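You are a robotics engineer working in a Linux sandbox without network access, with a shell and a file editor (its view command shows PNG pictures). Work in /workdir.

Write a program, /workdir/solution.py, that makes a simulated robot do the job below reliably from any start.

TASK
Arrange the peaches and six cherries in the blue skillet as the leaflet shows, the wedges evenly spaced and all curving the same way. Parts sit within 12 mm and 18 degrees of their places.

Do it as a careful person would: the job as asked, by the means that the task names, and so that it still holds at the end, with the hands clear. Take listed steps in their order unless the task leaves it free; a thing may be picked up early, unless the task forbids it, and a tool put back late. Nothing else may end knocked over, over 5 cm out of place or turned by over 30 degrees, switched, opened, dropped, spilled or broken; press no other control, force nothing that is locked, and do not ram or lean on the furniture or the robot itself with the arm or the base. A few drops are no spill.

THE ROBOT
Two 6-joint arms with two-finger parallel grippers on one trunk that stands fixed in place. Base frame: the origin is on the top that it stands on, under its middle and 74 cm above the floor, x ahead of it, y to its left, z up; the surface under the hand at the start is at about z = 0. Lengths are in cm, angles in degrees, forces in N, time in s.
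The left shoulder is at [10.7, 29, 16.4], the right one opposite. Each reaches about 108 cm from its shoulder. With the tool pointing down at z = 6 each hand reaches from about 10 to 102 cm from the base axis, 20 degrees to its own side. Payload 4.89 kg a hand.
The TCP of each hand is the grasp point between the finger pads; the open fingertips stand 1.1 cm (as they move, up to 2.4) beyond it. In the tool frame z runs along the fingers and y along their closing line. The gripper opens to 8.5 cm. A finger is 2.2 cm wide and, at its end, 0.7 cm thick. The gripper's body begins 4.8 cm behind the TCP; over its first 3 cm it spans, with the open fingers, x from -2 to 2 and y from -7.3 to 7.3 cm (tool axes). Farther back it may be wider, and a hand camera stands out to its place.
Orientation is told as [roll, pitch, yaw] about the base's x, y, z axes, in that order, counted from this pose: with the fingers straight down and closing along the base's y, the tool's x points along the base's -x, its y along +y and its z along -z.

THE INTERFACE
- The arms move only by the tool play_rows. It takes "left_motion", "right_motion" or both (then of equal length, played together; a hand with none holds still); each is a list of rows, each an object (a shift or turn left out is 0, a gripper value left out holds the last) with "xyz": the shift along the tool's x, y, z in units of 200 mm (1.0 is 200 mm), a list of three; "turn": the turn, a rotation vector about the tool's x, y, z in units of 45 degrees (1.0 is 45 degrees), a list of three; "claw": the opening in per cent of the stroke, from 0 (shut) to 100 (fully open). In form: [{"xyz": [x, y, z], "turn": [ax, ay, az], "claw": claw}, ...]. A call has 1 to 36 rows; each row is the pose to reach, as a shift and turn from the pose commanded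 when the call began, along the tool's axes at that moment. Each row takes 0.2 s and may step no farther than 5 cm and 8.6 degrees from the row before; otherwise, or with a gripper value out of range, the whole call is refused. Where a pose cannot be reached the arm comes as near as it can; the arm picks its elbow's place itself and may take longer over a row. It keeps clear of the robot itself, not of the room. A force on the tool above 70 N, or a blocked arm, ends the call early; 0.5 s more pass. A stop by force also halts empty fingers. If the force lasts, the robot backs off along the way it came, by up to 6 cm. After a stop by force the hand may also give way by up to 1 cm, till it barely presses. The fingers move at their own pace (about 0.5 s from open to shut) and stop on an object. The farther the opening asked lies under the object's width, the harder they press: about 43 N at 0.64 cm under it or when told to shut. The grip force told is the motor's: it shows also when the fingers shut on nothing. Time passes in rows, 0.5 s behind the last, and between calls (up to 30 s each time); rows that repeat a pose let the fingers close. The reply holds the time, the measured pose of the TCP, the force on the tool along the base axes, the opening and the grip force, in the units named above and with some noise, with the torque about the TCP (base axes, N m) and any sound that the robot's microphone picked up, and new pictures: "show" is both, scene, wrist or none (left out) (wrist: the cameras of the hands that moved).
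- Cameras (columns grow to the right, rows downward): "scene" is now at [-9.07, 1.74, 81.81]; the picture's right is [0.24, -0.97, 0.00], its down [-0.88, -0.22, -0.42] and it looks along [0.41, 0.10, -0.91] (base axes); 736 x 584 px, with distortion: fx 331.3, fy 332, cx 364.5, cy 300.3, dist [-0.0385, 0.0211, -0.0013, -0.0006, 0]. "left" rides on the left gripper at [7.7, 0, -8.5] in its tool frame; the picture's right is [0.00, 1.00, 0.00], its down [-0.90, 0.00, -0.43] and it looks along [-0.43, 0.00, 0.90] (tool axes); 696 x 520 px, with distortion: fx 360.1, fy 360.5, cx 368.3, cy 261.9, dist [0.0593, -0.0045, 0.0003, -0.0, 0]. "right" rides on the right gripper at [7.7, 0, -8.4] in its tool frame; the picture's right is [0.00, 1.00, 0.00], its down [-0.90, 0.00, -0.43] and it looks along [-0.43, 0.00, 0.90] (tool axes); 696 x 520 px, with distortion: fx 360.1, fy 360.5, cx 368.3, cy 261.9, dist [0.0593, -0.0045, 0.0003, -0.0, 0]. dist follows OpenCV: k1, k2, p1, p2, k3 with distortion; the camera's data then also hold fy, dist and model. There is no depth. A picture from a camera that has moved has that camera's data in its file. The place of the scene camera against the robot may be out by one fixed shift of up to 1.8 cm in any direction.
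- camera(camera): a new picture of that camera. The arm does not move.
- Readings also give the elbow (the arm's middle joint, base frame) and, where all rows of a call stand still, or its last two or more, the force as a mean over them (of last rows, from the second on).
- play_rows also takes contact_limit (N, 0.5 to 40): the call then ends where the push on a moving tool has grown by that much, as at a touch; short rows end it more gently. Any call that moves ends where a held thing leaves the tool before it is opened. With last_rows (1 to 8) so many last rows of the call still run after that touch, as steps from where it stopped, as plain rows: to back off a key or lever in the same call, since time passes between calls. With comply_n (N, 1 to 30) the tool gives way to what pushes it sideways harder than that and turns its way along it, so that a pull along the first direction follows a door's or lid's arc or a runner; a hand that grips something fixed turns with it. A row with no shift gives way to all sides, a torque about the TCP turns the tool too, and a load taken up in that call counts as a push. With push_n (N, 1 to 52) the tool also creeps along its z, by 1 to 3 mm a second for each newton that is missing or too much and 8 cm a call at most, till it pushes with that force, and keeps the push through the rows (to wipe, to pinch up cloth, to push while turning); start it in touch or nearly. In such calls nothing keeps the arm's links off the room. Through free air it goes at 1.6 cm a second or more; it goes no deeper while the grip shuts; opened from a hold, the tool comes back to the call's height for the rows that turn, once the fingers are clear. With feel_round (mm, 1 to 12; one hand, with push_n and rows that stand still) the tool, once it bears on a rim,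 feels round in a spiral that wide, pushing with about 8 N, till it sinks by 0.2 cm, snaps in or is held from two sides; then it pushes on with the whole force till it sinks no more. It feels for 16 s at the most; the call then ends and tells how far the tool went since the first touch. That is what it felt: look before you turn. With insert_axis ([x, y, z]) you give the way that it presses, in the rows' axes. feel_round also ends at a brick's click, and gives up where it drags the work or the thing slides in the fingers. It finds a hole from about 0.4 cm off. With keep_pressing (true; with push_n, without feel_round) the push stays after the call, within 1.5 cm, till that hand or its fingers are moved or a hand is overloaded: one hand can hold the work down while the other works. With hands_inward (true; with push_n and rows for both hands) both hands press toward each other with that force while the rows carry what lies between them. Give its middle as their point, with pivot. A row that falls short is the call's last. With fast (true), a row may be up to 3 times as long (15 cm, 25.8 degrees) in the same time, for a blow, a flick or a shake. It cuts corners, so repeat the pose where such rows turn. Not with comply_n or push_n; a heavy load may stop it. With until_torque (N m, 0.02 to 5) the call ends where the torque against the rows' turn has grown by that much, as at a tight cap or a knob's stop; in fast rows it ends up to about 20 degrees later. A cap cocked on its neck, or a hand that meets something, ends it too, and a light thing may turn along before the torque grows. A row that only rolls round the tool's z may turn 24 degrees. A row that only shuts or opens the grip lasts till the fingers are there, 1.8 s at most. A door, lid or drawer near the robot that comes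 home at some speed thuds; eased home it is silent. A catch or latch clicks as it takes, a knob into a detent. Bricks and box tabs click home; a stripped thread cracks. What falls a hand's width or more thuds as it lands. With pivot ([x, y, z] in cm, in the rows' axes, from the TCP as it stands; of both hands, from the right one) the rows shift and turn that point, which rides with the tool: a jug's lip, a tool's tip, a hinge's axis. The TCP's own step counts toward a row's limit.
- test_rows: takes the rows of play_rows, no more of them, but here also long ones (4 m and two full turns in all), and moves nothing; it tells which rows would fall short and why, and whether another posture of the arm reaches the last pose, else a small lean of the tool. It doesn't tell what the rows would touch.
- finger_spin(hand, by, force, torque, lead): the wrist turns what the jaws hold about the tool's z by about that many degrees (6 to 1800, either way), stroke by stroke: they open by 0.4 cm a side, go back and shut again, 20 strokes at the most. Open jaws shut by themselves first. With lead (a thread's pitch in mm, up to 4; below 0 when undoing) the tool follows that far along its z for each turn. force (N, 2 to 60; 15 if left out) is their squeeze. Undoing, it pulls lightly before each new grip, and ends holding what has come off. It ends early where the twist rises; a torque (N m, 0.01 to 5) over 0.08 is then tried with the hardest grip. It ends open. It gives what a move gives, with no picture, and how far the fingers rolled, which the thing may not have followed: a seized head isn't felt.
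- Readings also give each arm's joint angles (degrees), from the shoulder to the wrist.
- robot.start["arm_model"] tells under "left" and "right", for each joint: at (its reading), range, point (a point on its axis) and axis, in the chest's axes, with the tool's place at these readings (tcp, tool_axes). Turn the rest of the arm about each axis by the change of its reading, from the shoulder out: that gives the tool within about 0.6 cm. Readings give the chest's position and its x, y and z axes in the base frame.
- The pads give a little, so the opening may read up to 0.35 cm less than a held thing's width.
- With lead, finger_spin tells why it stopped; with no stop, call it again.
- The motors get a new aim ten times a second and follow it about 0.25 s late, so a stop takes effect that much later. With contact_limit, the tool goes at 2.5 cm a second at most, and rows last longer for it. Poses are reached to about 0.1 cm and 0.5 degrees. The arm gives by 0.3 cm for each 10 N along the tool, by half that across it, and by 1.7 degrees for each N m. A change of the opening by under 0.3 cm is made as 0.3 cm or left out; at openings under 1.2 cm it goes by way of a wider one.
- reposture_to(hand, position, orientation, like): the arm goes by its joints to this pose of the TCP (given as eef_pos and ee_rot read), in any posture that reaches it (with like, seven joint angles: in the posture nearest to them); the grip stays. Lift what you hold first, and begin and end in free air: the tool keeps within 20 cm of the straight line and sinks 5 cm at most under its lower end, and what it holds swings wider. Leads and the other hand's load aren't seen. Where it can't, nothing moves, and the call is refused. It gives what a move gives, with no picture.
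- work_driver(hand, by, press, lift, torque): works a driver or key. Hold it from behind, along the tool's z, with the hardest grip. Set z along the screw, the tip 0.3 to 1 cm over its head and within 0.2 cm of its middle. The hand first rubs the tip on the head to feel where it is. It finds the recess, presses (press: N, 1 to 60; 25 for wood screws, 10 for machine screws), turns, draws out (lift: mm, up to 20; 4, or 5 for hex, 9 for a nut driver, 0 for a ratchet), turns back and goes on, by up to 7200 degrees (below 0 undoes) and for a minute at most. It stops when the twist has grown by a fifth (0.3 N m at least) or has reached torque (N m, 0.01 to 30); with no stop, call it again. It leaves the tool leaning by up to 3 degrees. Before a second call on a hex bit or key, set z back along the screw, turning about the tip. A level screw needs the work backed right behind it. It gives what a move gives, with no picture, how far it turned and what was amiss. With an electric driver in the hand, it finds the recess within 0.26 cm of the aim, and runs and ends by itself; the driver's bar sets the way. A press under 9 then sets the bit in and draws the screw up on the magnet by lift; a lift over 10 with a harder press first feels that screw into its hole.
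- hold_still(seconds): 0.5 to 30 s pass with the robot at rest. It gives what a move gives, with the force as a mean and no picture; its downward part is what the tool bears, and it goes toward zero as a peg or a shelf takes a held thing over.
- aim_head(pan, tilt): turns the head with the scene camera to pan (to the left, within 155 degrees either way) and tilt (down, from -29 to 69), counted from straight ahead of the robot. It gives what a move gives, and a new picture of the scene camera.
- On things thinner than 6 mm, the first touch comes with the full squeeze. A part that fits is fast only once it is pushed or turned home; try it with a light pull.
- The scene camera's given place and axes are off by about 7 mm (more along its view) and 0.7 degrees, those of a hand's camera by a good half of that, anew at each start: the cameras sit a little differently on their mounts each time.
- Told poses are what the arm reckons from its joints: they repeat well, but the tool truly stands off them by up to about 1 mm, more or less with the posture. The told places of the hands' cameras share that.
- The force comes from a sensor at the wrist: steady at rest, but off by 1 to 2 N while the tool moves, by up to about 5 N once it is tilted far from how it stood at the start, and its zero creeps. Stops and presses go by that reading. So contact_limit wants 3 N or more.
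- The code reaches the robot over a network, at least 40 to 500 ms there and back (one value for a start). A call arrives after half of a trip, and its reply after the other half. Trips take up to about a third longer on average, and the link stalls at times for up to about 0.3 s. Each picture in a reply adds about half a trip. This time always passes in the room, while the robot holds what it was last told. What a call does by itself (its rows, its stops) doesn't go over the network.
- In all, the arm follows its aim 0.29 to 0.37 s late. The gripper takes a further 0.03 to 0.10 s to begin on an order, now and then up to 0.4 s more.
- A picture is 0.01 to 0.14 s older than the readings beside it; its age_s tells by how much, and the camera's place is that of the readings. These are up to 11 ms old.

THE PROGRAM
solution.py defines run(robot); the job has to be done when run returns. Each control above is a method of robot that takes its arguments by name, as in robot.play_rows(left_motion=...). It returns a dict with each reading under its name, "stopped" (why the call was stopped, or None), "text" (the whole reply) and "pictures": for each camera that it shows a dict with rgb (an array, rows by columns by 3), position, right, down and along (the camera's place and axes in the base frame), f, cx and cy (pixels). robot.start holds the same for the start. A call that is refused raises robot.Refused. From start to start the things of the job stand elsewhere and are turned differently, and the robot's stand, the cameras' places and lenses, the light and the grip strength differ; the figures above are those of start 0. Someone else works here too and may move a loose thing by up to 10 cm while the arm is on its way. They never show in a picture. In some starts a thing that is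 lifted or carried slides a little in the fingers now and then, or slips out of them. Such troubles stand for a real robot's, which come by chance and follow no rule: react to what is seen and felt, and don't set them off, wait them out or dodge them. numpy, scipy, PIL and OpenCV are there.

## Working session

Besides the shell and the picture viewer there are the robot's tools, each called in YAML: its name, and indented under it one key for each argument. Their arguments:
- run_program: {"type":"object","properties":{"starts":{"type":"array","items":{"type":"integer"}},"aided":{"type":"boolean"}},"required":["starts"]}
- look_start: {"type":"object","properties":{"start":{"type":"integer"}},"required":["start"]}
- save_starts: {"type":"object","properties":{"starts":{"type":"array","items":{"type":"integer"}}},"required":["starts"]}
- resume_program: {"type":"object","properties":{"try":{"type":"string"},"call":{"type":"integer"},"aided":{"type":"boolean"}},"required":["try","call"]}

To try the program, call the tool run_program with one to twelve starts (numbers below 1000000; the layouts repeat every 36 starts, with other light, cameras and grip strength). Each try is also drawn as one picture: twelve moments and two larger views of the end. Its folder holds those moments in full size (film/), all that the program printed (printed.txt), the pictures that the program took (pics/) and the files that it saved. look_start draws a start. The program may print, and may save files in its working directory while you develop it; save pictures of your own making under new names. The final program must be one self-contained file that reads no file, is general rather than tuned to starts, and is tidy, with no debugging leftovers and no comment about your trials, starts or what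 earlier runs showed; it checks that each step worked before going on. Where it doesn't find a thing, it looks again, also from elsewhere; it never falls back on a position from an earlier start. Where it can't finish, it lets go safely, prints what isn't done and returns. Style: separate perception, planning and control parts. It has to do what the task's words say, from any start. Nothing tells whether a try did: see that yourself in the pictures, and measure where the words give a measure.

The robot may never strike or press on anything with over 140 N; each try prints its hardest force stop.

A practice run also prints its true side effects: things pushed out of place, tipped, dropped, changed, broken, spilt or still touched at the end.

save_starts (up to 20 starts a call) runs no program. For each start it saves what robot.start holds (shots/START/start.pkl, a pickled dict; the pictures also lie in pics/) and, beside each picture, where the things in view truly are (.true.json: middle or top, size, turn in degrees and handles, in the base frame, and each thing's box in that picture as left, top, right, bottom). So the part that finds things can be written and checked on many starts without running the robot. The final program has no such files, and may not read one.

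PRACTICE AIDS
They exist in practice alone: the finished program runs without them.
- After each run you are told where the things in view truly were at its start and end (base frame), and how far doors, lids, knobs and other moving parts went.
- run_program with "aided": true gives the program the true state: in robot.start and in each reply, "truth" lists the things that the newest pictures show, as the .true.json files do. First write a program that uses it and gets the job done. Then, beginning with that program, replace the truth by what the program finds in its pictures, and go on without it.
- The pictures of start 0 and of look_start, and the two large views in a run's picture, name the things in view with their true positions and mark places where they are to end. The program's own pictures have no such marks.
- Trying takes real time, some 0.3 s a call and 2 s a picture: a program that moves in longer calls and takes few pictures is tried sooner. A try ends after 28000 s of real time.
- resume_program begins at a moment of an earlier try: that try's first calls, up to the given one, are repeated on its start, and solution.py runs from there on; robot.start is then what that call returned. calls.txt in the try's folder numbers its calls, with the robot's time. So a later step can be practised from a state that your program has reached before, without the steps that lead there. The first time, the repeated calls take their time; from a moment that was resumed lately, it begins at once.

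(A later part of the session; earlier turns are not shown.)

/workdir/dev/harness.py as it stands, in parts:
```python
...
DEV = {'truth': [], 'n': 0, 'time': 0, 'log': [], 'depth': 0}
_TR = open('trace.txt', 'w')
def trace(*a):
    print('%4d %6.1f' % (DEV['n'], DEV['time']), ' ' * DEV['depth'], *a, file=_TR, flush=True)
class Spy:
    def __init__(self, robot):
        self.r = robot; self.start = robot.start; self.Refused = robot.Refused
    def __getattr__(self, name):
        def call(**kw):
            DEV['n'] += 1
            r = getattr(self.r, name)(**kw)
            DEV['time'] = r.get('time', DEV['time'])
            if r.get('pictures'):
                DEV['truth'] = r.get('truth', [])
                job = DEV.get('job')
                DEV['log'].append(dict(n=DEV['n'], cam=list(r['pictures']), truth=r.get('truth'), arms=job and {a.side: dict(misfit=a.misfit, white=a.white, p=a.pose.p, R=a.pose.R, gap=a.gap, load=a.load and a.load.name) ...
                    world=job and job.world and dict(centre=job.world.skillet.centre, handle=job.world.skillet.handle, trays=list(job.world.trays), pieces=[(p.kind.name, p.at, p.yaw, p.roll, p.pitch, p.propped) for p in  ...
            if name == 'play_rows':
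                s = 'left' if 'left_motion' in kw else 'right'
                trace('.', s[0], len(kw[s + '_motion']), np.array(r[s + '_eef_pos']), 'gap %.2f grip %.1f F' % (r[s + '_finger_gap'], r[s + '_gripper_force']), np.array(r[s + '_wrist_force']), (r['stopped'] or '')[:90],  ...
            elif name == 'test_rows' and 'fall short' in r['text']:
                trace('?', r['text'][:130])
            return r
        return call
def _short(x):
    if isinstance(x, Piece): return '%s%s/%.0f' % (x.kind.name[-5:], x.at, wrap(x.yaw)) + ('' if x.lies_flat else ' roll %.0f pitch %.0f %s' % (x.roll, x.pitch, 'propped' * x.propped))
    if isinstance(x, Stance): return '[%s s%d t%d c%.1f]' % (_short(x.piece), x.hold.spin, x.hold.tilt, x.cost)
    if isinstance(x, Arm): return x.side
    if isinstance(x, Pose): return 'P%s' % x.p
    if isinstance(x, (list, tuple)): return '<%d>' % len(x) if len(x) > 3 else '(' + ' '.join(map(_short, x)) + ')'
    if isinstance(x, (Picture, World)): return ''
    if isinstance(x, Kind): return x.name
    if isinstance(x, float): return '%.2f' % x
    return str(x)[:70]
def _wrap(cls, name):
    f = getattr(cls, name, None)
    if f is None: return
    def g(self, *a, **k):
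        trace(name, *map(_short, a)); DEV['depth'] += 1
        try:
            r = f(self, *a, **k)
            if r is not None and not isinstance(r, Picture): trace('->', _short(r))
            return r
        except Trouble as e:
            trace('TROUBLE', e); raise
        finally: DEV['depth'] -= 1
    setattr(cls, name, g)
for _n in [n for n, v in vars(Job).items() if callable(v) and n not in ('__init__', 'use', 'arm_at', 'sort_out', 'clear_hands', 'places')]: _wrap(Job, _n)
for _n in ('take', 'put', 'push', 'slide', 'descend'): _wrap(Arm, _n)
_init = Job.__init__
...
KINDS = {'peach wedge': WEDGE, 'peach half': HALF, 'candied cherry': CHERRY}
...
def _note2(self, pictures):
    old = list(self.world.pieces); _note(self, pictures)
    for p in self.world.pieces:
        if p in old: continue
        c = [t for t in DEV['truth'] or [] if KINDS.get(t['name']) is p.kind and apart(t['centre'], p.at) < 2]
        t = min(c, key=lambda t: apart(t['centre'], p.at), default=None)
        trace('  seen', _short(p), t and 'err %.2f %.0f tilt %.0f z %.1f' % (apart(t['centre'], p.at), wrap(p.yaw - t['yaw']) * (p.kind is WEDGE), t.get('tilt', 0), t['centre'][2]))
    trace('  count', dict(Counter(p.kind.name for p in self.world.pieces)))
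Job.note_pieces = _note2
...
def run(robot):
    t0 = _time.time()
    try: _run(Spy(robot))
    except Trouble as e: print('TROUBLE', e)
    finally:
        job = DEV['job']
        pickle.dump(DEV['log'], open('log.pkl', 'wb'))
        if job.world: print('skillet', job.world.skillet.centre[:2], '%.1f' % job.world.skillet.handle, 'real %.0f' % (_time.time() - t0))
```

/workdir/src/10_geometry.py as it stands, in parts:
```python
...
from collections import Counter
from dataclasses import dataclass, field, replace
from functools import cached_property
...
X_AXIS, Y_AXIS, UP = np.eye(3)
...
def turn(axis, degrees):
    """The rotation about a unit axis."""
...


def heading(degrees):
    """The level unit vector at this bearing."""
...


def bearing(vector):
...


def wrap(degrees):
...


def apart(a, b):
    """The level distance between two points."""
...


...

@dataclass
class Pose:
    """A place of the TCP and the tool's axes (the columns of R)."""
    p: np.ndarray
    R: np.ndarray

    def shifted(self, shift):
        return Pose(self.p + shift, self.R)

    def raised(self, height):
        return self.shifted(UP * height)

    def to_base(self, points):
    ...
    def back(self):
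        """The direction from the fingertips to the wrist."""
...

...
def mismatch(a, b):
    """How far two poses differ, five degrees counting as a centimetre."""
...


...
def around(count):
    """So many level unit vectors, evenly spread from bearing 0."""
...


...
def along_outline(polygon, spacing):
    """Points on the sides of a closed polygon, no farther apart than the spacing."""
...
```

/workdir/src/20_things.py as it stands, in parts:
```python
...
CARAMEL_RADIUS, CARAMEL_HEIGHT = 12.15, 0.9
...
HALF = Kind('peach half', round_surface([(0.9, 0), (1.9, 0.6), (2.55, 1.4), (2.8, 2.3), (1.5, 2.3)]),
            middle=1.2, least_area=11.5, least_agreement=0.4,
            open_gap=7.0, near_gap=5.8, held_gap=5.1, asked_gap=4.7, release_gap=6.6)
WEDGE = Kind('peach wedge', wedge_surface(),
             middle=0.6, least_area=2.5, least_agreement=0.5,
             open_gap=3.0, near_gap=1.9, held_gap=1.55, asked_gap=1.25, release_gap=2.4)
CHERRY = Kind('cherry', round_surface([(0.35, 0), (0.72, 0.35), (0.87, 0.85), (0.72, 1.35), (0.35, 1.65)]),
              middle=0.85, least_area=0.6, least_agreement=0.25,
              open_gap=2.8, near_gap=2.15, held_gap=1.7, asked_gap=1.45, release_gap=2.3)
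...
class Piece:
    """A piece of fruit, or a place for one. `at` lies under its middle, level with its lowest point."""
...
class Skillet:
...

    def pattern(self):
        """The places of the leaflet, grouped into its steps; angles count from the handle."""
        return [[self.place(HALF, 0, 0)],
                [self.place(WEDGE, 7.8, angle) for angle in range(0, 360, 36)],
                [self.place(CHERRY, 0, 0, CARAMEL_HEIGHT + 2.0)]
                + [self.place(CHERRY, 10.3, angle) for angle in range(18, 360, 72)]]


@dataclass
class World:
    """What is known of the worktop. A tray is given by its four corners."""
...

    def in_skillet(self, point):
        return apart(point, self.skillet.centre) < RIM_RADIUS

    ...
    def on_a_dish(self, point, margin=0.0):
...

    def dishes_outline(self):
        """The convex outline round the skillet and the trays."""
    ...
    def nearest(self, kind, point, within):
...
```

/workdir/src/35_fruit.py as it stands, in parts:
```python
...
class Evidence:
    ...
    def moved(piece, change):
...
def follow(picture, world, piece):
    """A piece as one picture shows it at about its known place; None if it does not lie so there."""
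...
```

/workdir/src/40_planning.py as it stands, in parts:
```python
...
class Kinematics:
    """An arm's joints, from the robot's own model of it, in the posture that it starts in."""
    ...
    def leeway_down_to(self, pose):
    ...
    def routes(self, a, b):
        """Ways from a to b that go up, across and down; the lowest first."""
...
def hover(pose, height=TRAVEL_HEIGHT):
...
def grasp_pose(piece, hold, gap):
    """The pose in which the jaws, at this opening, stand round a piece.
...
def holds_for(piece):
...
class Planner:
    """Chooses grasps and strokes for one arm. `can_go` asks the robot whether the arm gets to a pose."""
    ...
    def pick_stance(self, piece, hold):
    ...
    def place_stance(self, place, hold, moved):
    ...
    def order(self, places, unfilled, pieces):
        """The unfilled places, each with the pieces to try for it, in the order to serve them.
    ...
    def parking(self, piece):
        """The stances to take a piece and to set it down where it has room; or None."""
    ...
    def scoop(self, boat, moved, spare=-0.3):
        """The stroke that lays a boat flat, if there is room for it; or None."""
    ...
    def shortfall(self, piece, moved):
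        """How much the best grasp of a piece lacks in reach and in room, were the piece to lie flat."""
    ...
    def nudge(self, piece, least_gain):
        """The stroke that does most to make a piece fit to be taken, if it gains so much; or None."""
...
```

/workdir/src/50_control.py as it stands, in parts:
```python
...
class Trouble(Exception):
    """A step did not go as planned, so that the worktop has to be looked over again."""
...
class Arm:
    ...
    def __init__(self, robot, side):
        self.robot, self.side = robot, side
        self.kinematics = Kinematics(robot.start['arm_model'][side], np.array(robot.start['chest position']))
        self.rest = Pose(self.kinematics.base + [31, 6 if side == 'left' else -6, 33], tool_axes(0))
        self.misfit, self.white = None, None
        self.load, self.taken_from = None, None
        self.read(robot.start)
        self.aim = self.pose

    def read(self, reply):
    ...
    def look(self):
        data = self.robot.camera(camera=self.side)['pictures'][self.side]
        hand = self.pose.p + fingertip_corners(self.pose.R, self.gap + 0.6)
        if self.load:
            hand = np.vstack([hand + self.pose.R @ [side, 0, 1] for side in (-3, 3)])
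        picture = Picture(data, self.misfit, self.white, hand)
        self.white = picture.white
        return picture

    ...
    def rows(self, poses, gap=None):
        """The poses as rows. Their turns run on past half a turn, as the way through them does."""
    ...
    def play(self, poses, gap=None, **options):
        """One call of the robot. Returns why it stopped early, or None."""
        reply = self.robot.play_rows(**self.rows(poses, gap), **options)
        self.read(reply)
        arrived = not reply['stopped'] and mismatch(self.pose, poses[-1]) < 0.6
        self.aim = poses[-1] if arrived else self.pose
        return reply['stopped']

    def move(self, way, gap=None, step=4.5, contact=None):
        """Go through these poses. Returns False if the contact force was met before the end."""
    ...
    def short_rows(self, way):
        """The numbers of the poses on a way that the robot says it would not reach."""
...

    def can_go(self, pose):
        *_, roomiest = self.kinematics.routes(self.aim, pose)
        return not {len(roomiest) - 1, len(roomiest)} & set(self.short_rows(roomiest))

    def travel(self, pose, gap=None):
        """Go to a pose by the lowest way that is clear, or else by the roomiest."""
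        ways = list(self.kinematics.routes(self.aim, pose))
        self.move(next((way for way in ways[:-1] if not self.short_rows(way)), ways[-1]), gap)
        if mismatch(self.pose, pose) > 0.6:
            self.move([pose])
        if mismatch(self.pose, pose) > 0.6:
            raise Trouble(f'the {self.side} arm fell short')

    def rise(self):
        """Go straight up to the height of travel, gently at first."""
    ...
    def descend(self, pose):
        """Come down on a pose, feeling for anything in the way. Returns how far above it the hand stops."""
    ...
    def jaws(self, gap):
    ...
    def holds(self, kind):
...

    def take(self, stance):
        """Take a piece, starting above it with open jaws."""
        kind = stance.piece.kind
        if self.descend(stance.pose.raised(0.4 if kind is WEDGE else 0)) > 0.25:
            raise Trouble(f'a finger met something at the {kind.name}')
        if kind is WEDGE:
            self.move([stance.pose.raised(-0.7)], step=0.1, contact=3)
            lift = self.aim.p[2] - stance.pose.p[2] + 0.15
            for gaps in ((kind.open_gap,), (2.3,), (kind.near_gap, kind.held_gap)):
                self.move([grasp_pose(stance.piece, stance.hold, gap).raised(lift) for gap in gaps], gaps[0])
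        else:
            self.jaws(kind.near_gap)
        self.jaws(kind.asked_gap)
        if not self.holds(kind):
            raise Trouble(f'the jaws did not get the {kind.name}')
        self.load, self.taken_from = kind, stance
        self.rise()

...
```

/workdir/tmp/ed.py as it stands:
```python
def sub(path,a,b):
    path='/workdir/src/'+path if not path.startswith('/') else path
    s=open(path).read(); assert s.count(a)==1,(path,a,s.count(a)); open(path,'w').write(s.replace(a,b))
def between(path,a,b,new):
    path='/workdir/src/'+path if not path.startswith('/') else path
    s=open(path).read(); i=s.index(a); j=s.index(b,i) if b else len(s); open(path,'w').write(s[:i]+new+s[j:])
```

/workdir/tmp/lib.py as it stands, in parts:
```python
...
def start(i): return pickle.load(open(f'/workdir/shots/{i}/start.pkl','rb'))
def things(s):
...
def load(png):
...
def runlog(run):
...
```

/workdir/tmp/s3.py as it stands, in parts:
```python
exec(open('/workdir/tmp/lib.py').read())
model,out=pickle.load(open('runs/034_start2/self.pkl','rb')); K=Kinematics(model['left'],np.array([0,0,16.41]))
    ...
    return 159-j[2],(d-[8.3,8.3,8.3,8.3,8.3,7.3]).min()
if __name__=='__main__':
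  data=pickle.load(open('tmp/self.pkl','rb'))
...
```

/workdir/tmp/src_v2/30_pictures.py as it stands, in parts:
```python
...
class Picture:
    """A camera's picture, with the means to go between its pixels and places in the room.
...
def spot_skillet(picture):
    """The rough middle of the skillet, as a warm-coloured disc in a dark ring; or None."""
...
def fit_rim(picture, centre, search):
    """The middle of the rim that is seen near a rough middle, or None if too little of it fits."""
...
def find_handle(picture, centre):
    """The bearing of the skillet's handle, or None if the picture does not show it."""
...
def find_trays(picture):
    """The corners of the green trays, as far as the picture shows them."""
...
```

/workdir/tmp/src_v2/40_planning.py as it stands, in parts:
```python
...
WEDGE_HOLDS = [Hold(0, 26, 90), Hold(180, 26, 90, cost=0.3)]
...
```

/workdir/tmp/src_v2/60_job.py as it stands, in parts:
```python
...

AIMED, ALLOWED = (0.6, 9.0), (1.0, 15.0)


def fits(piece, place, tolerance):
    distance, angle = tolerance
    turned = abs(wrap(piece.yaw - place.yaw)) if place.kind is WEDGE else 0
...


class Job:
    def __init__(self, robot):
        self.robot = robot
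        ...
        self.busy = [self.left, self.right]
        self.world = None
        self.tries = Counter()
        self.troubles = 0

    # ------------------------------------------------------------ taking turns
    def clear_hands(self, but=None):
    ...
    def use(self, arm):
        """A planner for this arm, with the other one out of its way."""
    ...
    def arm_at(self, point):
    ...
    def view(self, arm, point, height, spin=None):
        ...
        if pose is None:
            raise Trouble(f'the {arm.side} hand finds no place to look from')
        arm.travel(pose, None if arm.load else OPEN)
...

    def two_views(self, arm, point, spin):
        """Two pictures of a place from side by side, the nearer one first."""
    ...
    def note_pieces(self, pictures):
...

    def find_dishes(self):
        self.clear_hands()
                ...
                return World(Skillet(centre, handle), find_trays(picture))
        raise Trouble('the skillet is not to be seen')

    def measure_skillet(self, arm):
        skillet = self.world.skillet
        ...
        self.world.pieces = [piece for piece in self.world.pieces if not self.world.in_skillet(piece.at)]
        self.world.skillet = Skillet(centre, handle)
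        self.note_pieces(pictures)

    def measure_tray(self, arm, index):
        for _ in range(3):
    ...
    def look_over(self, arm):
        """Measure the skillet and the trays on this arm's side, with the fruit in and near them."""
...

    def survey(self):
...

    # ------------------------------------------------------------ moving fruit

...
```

```bash
cd /workdir && python3 - <<'EOF'
exec(open('tmp/ed.py').read())
between('20_things.py','@dataclass\nclass Skillet:','@dataclass\nclass World:','''@dataclass
class Skillet:
    centre: np.ndarray
    handle: float

    def place(self, kind, radius, angle):
        """A place on the caramel; the angle counts from the handle."""
        direction = self.handle + angle
        return Piece(kind, self.centre + radius * heading(direction) + UP * CARAMEL_HEIGHT, direction)


''')
sub('20_things.py','''    def in_skillet(self, point):''','''    def pattern(self):
        """The places of the leaflet, grouped into its steps. The first cherry goes into the half's hollow."""
        middle = self.skillet.place(HALF, 0, 0)
        half = self.nearest(HALF, middle.at, 1.0) or middle
        return [[middle],
                [self.skillet.place(WEDGE, 7.8, angle) for angle in range(0, 360, 36)],
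                [Piece(CHERRY, half.at + UP * 2.0)]
                + [self.skillet.place(CHERRY, 10.3, angle) for angle in range(18, 360, 72)]]

    def in_skillet(self, point):''')

sub('50_control.py','''        self.load, self.taken_from = None, None
''','''        self.load, self.taken_from = None, None
        self.tried = []
''')
between('50_control.py','    def can_go(self, pose):','    def travel(self','''    def can_go(self, pose):
        """Whether the robot says that the arm gets down to a pose, which was not tried twice to no avail."""
        if sum(mismatch(pose, other) < 0.8 for other in self.tried) > 1:
            return False
        *_, (*across, _) = self.kinematics.routes(self.aim, pose)
        return max(self.short_rows([*across, hover(pose), pose.raised(4), pose]), default=0) < len(across)

''')
between('50_control.py','    def take(self, stance):',None,'''    def close_on(self, stance):
        """Close the jaws round a piece. At a wedge they feel for the floor first, and stay just above it."""
        kind = stance.piece.kind
        if kind is WEDGE:
            self.move([stance.pose.raised(-0.7)], step=0.1, contact=3)
            lift = self.aim.p[2] - stance.pose.p[2] + 0.15
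            for gaps in ((kind.open_gap,), (2.3,), (kind.near_gap, kind.held_gap)):
                self.move([grasp_pose(stance.piece, stance.hold, gap).raised(lift) for gap in gaps], gaps[0])
        else:
            self.jaws(kind.near_gap)
        self.jaws(kind.asked_gap)

    def take(self, stance):
        """Take a piece, starting above it with open jaws."""
        kind = stance.piece.kind
        if self.descend(stance.pose.raised(0.4 if kind is WEDGE else 0)) > 0.25:
            self.tried.append(stance.pose)
            raise Trouble(f'a finger met something at the {kind.name}')
        self.close_on(stance)
        if not self.holds(kind):
            self.tried.append(stance.pose)
            self.move([stance.pose.raised(0.3)], kind.open_gap)
            raise Trouble(f'the jaws did not get the {kind.name}')
        self.load, self.taken_from = kind, stance
        self.rise()

    def put(self, stance, wherever_it_lands=False):
        """Set the held piece down, starting above its place. Returns False if something is in the way."""
        kind = self.load
        pose = grasp_pose(stance.piece, stance.hold, kind.held_gap).raised(0.2 if kind is WEDGE else 0.05)
        down = self.descend(pose) < 0.9 or wherever_it_lands
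        if down:
            self.load = None
            self.jaws(kind.release_gap)
        self.rise()
        return down

    def unload(self):
        """Put back what the hand holds, and come up."""
        if self.load:
            self.travel(hover(self.taken_from.pose))
            self.put(self.taken_from, wherever_it_lands=True)
        self.rise()

    def stroke(self, poses):
        """Take a fingertip lightly along these poses, starting above the first."""
        self.tried.append(poses[0])
        if self.descend(poses[0]) > 0.4:
            raise Trouble('the fingertip met something on its way down')
        if not self.move(poses[1:], step=0.4, contact=4):
            self.move([self.aim.shifted(0.5 * heading(bearing(poses[0].p - poses[1].p)))])
        self.rise()
''')
sub('50_control.py','''        reply = self.robot.play_rows(**self.rows(poses, gap), **options)
''','''        try:
            reply = self.robot.play_rows(**self.rows(poses, gap), **options)
        except self.robot.Refused as refusal:
            raise Trouble(f'a move was refused ({refusal})') from refusal
''')
sub('50_control.py','''        listed = re.search(r'fall short: row ([\\d, ]+)', self.robot.test_rows(**self.rows(way))['text'])
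''','''        try:
            listed = re.search(r'fall short: row ([\\d, ]+)', self.robot.test_rows(**self.rows(way))['text'])
        except self.robot.Refused:
            return [len(way)]
''')

sub('60_job.py','''AIMED, ALLOWED = (0.6, 9.0), (1.0, 15.0)
''','''AIMED, ALLOWED = (0.6, 9.0), (1.0, 15.0)  # how far off and how far turned a piece may lie
MOST_MOVES, MOST_TROUBLES = 150, 30
''')
sub('60_job.py','''        self.tries = Counter()
        self.troubles = 0
''','''        self.tries = Counter()
        self.steps_done, self.inspected = 0, False
''')
between('60_job.py','    def find_dishes(self):','    def measure_skillet','''    def look_at(self, arm, point):
        self.note_pieces(self.two_views(arm, point, arm.aim.spin))

    def look_again(self, arm, piece):
        """The piece as the hand over it sees it now."""
        now = follow(arm.look(), self.world, piece)
        self.world.pieces.remove(piece)
        if now is None:
            raise Trouble(f'the {piece.kind.name} does not lie as it should')
        self.world.pieces.append(now)
        return now

    def find_dishes(self):
        """The skillet and the trays as the head sees them, looking other ways while one is missing."""
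        self.clear_hands()
        worlds = []
        for pan, tilt in ((0, 65), (20, 60), (-20, 60), (0, 50)):
            picture = Picture(self.robot.aim_head(pan=pan, tilt=tilt)['pictures']['scene'])
            centre = spot_skillet(picture)
            handle = None if centre is None else find_handle(picture, centre)
            if handle is not None:
                worlds.append(World(Skillet(centre, handle), find_trays(picture)))
                if len(worlds[-1].trays) > 1:
                    break
        if not worlds:
            raise Trouble('the skillet is not to be seen')
        return max(worlds, key=lambda world: len(world.trays))

''')
sub('60_job.py','''        self.world.skillet = Skillet(centre, handle)
        self.note_pieces(pictures)
''','''        self.world.skillet = Skillet(centre, handle)
        self.note_pieces(pictures)
        self.inspected = True
''')
between('60_job.py','    # ------------------------------------------------------------ moving fruit',None,'''    def search(self, kind):
        """Look all round the dishes until one more piece of a kind turns up."""
        def count():
            return sum(piece.kind is kind for piece in self.world.pieces)

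        known, centre = count(), self.world.skillet.centre
        spots = []
        for spot in [*centre + around(4) * 15, *along_outline(self.world.dishes_outline(), 3), centre]:
            if all(apart(spot, other) > 13 for other in spots):
                spots.append(spot)
        while spots and count() <= known:
            spots.sort(key=lambda spot: -apart(spot, self.busy[0].aim.p))
            spot = spots.pop()
            with suppress(NoView):
                self.note_pieces(self.two_views(self.arm_at(spot), spot, bearing(centre - spot)))
        if count() <= known:
            raise Trouble(f'a {kind.name} is missing')

    # ------------------------------------------------------------ moving fruit

    def fetch(self, arm, piece, stance):
        """Take a piece up. Returns False if a closer look calls for a new plan."""
        arm.travel(hover(stance.pose), piece.kind.open_gap)
        now = self.look_again(arm, piece)
        if not fits(now, piece, ALLOWED):
            return False
        swing = wrap(now.yaw - piece.yaw) if piece.kind is WEDGE else 0
        seen = replace(stance.piece, at=now.at, yaw=stance.piece.yaw + swing)
        arm.take(replace(stance, piece=seen, pose=grasp_pose(seen, stance.hold, piece.kind.open_gap)))
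        self.world.pieces.remove(now)
        return True

    def deliver(self, arm, hold, step, index):
        """Set the held piece down on a place, making sure that the skillet has not moved."""
        for attempt in range(3):
            place = self.world.pattern()[step][index]
            stance = self.use(arm).place_stance(place, hold, None)
            if stance is None:
                raise Trouble(f'there is no room for the {place.kind.name}')
            arm.travel(hover(stance.pose))
            centre = fit_rim(arm.look(), self.world.skillet.centre, 0.8)
            unmoved = centre is not None and apart(centre, self.world.skillet.centre) < 0.4
            if (unmoved or attempt) and arm.put(stance, wherever_it_lands=attempt > 0):
                self.tries[step, index] += 1
                self.world.pieces.append(stance.piece)
                self.look_again(arm, stance.piece)
                return
            self.measure_skillet(arm)

    def bring(self, arm, step, unfilled, pieces):
        """Bring one of these pieces to one of a step's places, if any can be brought."""
        planner, places = self.use(arm), self.world.pattern()[step]
        ready = [piece for piece in pieces if piece.lies_flat and piece.kind is places[0].kind]
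        for index, choice in planner.order(places, unfilled, ready) if ready else []:
            transfer = planner.transfer(choice, places[index])
            if transfer:
                piece, stance = transfer
                if self.fetch(arm, piece, stance):
                    self.deliver(arm, stance.hold, step, index)
                return True
        return False

    def park(self, arm, piece):
        """Carry a piece to a spot where it has room, if that can be done."""
        stances = self.use(arm).parking(piece)
        if stances and self.fetch(arm, piece, stances[0]):
            arm.travel(hover(stances[1].pose))
            arm.put(stances[1], wherever_it_lands=True)
            self.look_at(arm, stances[1].piece.at)
        return bool(stances)

    def push(self, arm, piece, stroke):
        """Make a stroke on a piece, if there is one, and see what came of it."""
        if stroke is None:
            return False
        arm.travel(hover(stroke.poses[0]), stroke.gap)
        now = self.look_again(arm, piece)
        if fits(now, piece, AIMED):
            shift = now.at - piece.at
            arm.stroke([pose.shifted(shift) for pose in stroke.poses])
            outcome = replace(stroke.outcome, at=stroke.outcome.at + shift)
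            self.world.pieces[self.world.pieces.index(now)] = outcome
            if piece.lies_flat and not self.world.in_skillet(piece.at):
                self.look_again(arm, outcome)
            else:
                self.look_at(arm, outcome.at)
        return True

    def free(self, arm, pieces):
        """Do something for one of these pieces, none of which can be brought to a place as it lies."""
        planner = self.use(arm)
        for piece in sorted(pieces, key=lambda piece: planner.shortfall(piece, piece)):
            if (piece.is_boat and self.push(arm, piece, planner.scoop(piece, piece))
                    or (piece.is_boat or self.world.in_skillet(piece.at)) and self.park(arm, piece)
                    or self.push(arm, piece, planner.nudge(piece, least_gain=0.2))):
                return True
        return False

    def make_room(self, arm, piece, place):
        """Take away a neighbour that bars the way to a piece or to its place, or else shift the piece."""
        planner = self.use(arm)
        barred = place if any(planner.pick_stance(piece, hold) for hold in holds_for(piece)) else piece
        neighbours = [other for other in self.world.pieces
                      if other is not piece and other.kind is not HALF and apart(other.at, barred.at) < 8]
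        return (any(self.park(arm, other) for other in sorted(neighbours, key=lambda other: apart(other.at, barred.at)))
                or self.push(arm, piece, planner.nudge(piece, least_gain=-1.0)))

    # ------------------------------------------------------------ the steps of the leaflet

    def sort_out(self):
        """The indices of the places that are not filled, step by step, and the pieces that lie in no place."""
        unfilled, loose = [], list(self.world.pieces)
        for step, places in enumerate(self.world.pattern()):
            unfilled.append([])
            for index, place in enumerate(places):
                tolerance = AIMED if step >= self.steps_done and self.tries[step, index] < 2 else ALLOWED
                settled = next((piece for piece in loose if piece.lies_flat and fits(piece, place, tolerance)), None)
                if settled:
                    loose.remove(settled)
                else:
                    unfilled[step].append(index)
        return unfilled, loose

    def advance(self, step, unfilled, loose):
        """Do one thing toward filling a step's places. Fruit astray in the skillet is seen to first."""
        place = self.world.pattern()[step][unfilled[0]]
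        astray = [piece for piece in loose if self.world.in_skillet(piece.at)]
        wanted = [piece for piece in loose if piece.kind is place.kind]
        pieces = astray or [piece for piece in wanted if self.world.on_a_dish(piece.at)] or wanted
        if not pieces:
            return self.search(place.kind)
        first = self.busy[0] if astray else self.arm_at(pieces[0].at)
        arms = sorted((self.left, self.right), key=lambda arm: arm is not first)
        if not (any(self.bring(arm, step, unfilled, pieces) or self.free(arm, pieces) for arm in arms)
                or any(self.make_room(arm, pieces[0], place) for arm in arms)):
            raise Trouble(f'there is no way to bring a {place.kind.name}')

    def go_on(self):
        """Make the next move. A step counts as done once a fresh look has shown it so."""
        unfilled, loose = self.sort_out()
        step = next((step for step, indices in enumerate(unfilled) if indices), len(unfilled))
        if (step > self.steps_done or step == len(unfilled)) and not self.inspected:
            self.measure_skillet(self.busy[0])
        elif step == len(unfilled):
            return False
        else:
            self.steps_done = max(self.steps_done, step)
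            try:
                self.advance(step, unfilled[step], loose)
            finally:
                self.inspected = False
        return True

    def take_stock(self):
        """Free the hands and see how things lie: from near by if that will do, else from scratch."""
        for arm in self.busy:
            arm.unload()
        if self.world and len(self.busy) == 1 and self.left.misfit is not None and self.right.misfit is not None:
            with suppress(Trouble):
                return self.look_over(self.busy[0])
        self.survey()

    def arrange(self):
        troubles, troubled = Counter(), True
        for _ in range(MOST_MOVES):
            try:
                if troubled:
                    self.take_stock()
                troubled = False
                if not self.go_on():
                    return
            except Trouble as trouble:
                print(f'Trouble: {trouble}.')
                troubled = True
                troubles[str(trouble)] += 1
                if sum(troubles.values()) > MOST_TROUBLES or troubles[str(trouble)] > 2 and isinstance(trouble, Impasse):
                    return

    def finish(self):
        """Let go, take the hands clear, and say what is not done."""
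        with suppress(Trouble):
            for arm in self.busy:
                arm.unload()
        with suppress(Trouble):
            self.clear_hands()
        if self.world is None:
            print('Not done: the skillet was not found, so no fruit was laid.')
            return
        self.steps_done = len(self.world.pattern())
        missing = [f'{len(indices)} of {len(places)} places for a {places[0].kind.name} are not filled'
                   for indices, places in zip(self.sort_out()[0], self.world.pattern()) if indices]
        print('Not done: ' + '; '.join(missing) + '.' if missing else 'The fruit lies as the leaflet shows.')


def run(robot):
    job = Job(robot)
    try:
        job.arrange()
    finally:
        job.finish()
''')
sub('60_job.py',"raise Trouble(f'the {arm.side} hand finds no place to look from')","raise NoView(f'the {arm.side} hand finds no place to look from')")
sub('60_job.py',"raise Trouble(f'a {kind.name} is missing')","raise Impasse(f'a {kind.name} is missing')")
sub('60_job.py',"raise Trouble(f'there is no way to bring","raise Impasse(f'there is no way to bring")
sub('60_job.py',"raise Trouble('the skillet is not to be seen')","raise Impasse('the skillet is not to be seen')")
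sub('60_job.py','''def fits(piece, place''','''class NoView(Trouble):
    """A hand cannot get over a place to look at it."""


class Impasse(Trouble):
    """A trouble that trying again is unlikely to mend."""


def fits(piece, place''')
sub('10_geometry.py','from dataclasses','from contextlib import suppress\nfrom dataclasses')
EOF
cat > tmp/n1.py <<'EOF'
exec(open('/workdir/tmp/lib.py').read())
def make(s):
    S=start(s); pic=Picture(S['pictures']['scene']); T=things(s)
    c=spot_skillet(pic); h=find_handle(pic,c) or 0
    W=[t for t in T if 'wedge' in t['name']]
    P=[Piece(WEDGE,np.array(t['centre'])-UP*0.6,t['yaw']) for t in W]
    xy=np.float32([p.at[:2] for p in P]); (cx,cy),(a,b),ang=cv2.minAreaRect(xy)
    if a<b: a,b,ang=b,a,ang+90
    tray=np.column_stack([cv2.boxPoints(((cx,cy),(30,19.5),ang)),np.zeros(4)])
    return S,World(Skillet(c,h),[tray],P)
if __name__=='__main__':
  for s in map(int,sys.argv[1:]):
    S,W=make(s); K=Kinematics(S['arm_model']['left'],np.array(S['chest position']))
    ok=lambda p: K.leeway_down_to(p)>0
    t=time.time(); n=0; print('start',s,len(W.pieces))
    while W.pieces and n<15:
        pl=Planner(W,K,ok)
        can=[p for p in W.pieces if any(pl.pick_stance(p,h) for h in WEDGE_HOLDS)]
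        if can: W.pieces.remove(can[0]); continue
        for p in sorted(W.pieces,key=lambda p:pl.shortfall(p,p)):
            t0=time.time(); st=pl.nudge(p,0.2)
            print('  ',p.at[:2],'%.0f r %.1f short %.1f'%(p.yaw,apart(p.at,K.base),pl.shortfall(p,p)), st and ('->',st.outcome.at[:2]-p.at[:2],round(st.outcome.yaw-p.yaw),round(pl.shortfall(st.outcome,p),1),'len %.1f'%apart(st.poses[1].p,st.poses[2].p), 'tilt %.0f'%math.degrees(math.acos(st.poses[0].back[2])), (turn(UP,-p.yaw)@(st.poses[1].p-st.poses[1].back*2.4-p.at))[:2]),'%.1fs'%(time.time()-t0))
            if st: W.pieces[W.pieces.index(p)]=st.outcome; n+=1; break
        else: print('  STUCK'); break
    print('  pushes',n,'time %.0f'%(time.time()-t))
EOF
python3 -c "
exec(open('tmp/lib.py').read())
L=runlog('033_start1'); print(L[-1]['world']['trays'], [np.linalg.norm(t[1:3]-t[0:2],axis=1) for t in L[-1]['world']['trays']])"; python3 tmp/n1.py 2 19 34
```

```text
[array([[44.32, 26.48,  0.  ],
       [23.48, 27.59,  0.  ],
       [25.06, 57.37,  0.  ],
       [45.9 , 56.26,  0.  ]]), array([[ 21.24, -36.79,   0.  ],
       [ 10.27, -31.08,   0.  ],
       [ 20.77, -10.89,   0.  ],
       [ 31.74, -16.6 ,   0.  ]])] [array([20.86, 29.82]), array([12.37, 22.76])]
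start 2 9
   [24.1 32.3] -16 r 20.5 short 3.1 ('->', array([2.9 , 0.26]), -8, 0.0, 'len 3.0', 'tilt 35', array([-3.97, -0.9 ])) 0.6s
   [22.2 21.5] -9 r 26.1 short 3.6 ('->', array([0.65, 1.58]), -31, np.float64(0.7), 'len 3.0', 'tilt 18', array([-2.25, -1.98])) 0.6s
   [25.  37.8] -5 r 19.5 short 4.1 ('->', array([2.8 , 0.81]), -8, 0.0, 'len 3.0', 'tilt 35', array([-3.92, -1.  ])) 0.6s
   [23.2 26.9] -6 r 22.9 short 4.7 ('->', array([0.57, 1.61]), -31, np.float64(0.0), 'len 3.0', 'tilt 18', array([-2.56, -2.53])) 0.7s
  pushes 4 time 3
start 19 10
   [23.1 43.3] -26 r 17.1 short 0.9 ('->', array([ 0.98, -0.06]), -2, 0.0, 'len 1.0', 'tilt 35', array([-3.96, -0.9 ])) 0.5s
   [21.2 38.1] -17 r 15.7 short 7.0 ('->', array([2.93, 1.43]), -29, 0.0, 'len 4.0', 'tilt 35', array([-2.25, -2.38])) 0.5s
   [19.3 33. ] -19 r 16.1 short 8.9 ('->', array([1.54, 2.79]), -34, np.float64(2.1), 'len 4.0', 'tilt 35', array([-1.15, -1.95])) 0.7s
   [20.84 35.79] -53 r 16.1 short 2.1 ('->', array([ 1.6 , -0.35]), -14, 0.0, 'len 2.0', 'tilt 35', array([-2.64, -1.95])) 0.5s
  pushes 4 time 3
start 34 10
   [32.1 19.6] 8 r 34.4 short 1.0 ('->', array([-0.07, -0.74]), -9, 0.0, 'len 1.0', 'tilt 0', array([2.1 , 2.04])) 0.5s
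   [29.  35.9] 5 r 23.8 short 2.0 ('->', array([-1.29, -0.85]), -16, np.float64(0.2), 'len 2.0', 'tilt 0', array([3.14, 1.25])) 0.4s
   [31.1 25. ] 8 r 30.3 short 2.1 ('->', array([-1.53, -2.17]), -19, np.float64(0.0), 'len 3.0', 'tilt 0', array([2.1 , 2.04])) 0.5s
   [30.1 30.4] 16 r 26.7 short 3.4 ('->', array([-0.06,  1.4 ]), -32, 0.0, 'len 3.0', 'tilt 18', array([-2.81, -1.96])) 0.6s
   [24.  12.5] 12 r 34.6 short 3.8 ('->', array([0.04, 1.4 ]), -32, np.float64(0.6), 'len 3.0', 'tilt 0', array([-2.79, -1.98])) 0.5s
   [22.  23.4] 5 r 24.5 short 5.6 ('->', array([2.15, 2.  ]), -32, np.float64(0.6), 'len 4.0', 'tilt 18', array([-2.81, -2.38])) 0.7s
   [23. 18.] 14 r 29.4 short 6.2 ('->', array([-0.17,  2.64]), -40, np.float64(1.0), 'len 4.0', 'tilt 0', array([-1.74, -1.98])) 0.5s
   [22.83 20.64] -26 r 27.2 short 1.0 ('->', array([0.84, 0.3 ]), -6, 0.0, 'len 1.0', 'tilt 18', array([-1.96, -2.55])) 0.6s
   [21.  28.8] 15 r 20.0 short 10.8 ('->', array([1.77, 2.34]), -32, np.float64(5.4), 'len 4.0', 'tilt 18', array([-2.81, -1.95])) 1.3s
   [22.77 31.14] -17 r 20.0 short 5.4 ('->', array([2.9 , 0.21]), -8, np.float64(0.1), 'len 3.0', 'tilt 35', array([-3.6 , -1.01])) 0.4s
   [20.  34.2] 11 r 16.0 short 11.3 ('->', array([ 1.93, -2.19]), -10, np.float64(9.7), 'len 3.0', 'tilt 35', array([-0.35,  2.27])) 1.5s
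   [21.93 32.01] 1 r 18.8 short 9.7 ('->', array([2.28, 1.85]), -32, np.float64(1.7), 'len 4.0', 'tilt 18', array([-3.1 , -2.54])) 0.9s
   [24.21 33.85] -31 r 19.9 short 1.7 ('->', array([0.86, 0.23]), -6, 0.0, 'len 1.0', 'tilt 18', array([-2.25, -1.98])) 0.6s
  pushes 13 time 10
```

```bash
cd /workdir && python3 - <<'EOF'
exec(open('tmp/ed.py').read())
H='/workdir/dev/harness.py'
sub(H,"""            r = getattr(self.r, name)(**kw)
""","""            if name == 'play_rows': inject(kw)
            r = getattr(self.r, name)(**kw)
""")
sub(H,"class Spy:","""INJECT = {'peach wedge': 0.0, 'cherry': 0.0, 'peach half': 0.0}
def inject(kw):
    s = 'left' if 'left_motion' in kw else 'right'; arm = getattr(DEV['job'], s); rows = kw[s + '_motion']
    far = np.linalg.norm(np.array(rows[-1]['xyz'])) > 0.4
    if arm.load and far and 'contact_limit' not in kw and arm.aim.p[2] > 10 and DEV['rng'].random() < INJECT[arm.load.name] and DEV['drops'] < 7:
        k = int(len(rows) * DEV['rng'].uniform(0.1, 1.0)); DEV['drops'] += 1
        for row in rows[k:]: row['claw'] = 100 * (arm.load.held_gap + 0.8) / 8.5
        trace('INJECTED DROP', k, len(rows))
class Spy:""")
sub(H,"""        self.r = robot; self.start""","""        DEV['rng'] = np.random.default_rng(int(robot.start['pictures']['scene']['rgb'].sum()) + SEED); DEV['drops'] = 0
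        self.r = robot; self.start""")
sub(H,"_TR = open(","SEED = 0\n_TR = open(")
sub(H,"    if isinstance(x, Arm): return x.side","""    if isinstance(x, Stroke): return 'S[%s tilt %.0f len %.1f -> %s]' % (x.poses[1].p - x.poses[1].back * 2.4, math.degrees(math.acos(min(1, x.poses[0].back[2]))), apart(x.poses[1].p, x.poses[2].p), _short(x.outcome))
    if isinstance(x, Arm): return x.side""")
sub(H,"'clear_hands', 'places')","'clear_hands', 'places', 'go_on', 'view', 'two_views', 'note_pieces')")
sub(H,"('take', 'put', 'push', 'slide', 'descend')","('take', 'put', 'stroke')")
sub(H,"            if r is not None and not isinstance(r, Picture): trace('->', _short(r))","""            if isinstance(r, Piece): trace('->', _short(r), _err(r))
            elif r is False: trace('-> False')""")
sub(H,"def _wrap(cls, name):","""def _err(p):
    c = [t for t in DEV['truth'] or [] if KINDS.get(t['name']) is p.kind and apart(t['centre'], p.at) < 2.5]
    t = min(c, key=lambda t: apart(t['centre'], p.at), default=None)
    return t and 'err %.2f %.0f tilt %.0f z %.1f' % (apart(t['centre'], p.at), wrap(p.yaw - t['yaw']) * (p.kind is WEDGE), t.get('tilt', 0), t['centre'][2])
def _wrap(cls, name):""")
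between(H,"        c = [t for t in DEV['truth'] or [] if KINDS.get(t['name']) is p.kind and apart(t['centre'], p.at) < 2]","    trace('  count'","        trace('  seen', _short(p), _err(p))\n")
sub(H,"'real %.0f' % (_time.time() - t0))","'real %.0f' % (_time.time() - t0), 'cpu %.0f' % _time.process_time(), 'drops', DEV['drops'])")
EOF
cat > tmp/build.sh <<'EOF'
#!/bin/bash
# usage: build.sh [python lines to append]
cd /workdir; cat src/*.py dev/harness.py > solution.py; [ -n "$1" ] && echo -e "$1" >> solution.py; python3 -m pyflakes solution.py 2>/dev/null; python3 -c "compile(open('solution.py').read(),'s','exec')"
EOF
chmod +x tmp/build.sh; tmp/build.sh
```

```text
(no output)
```

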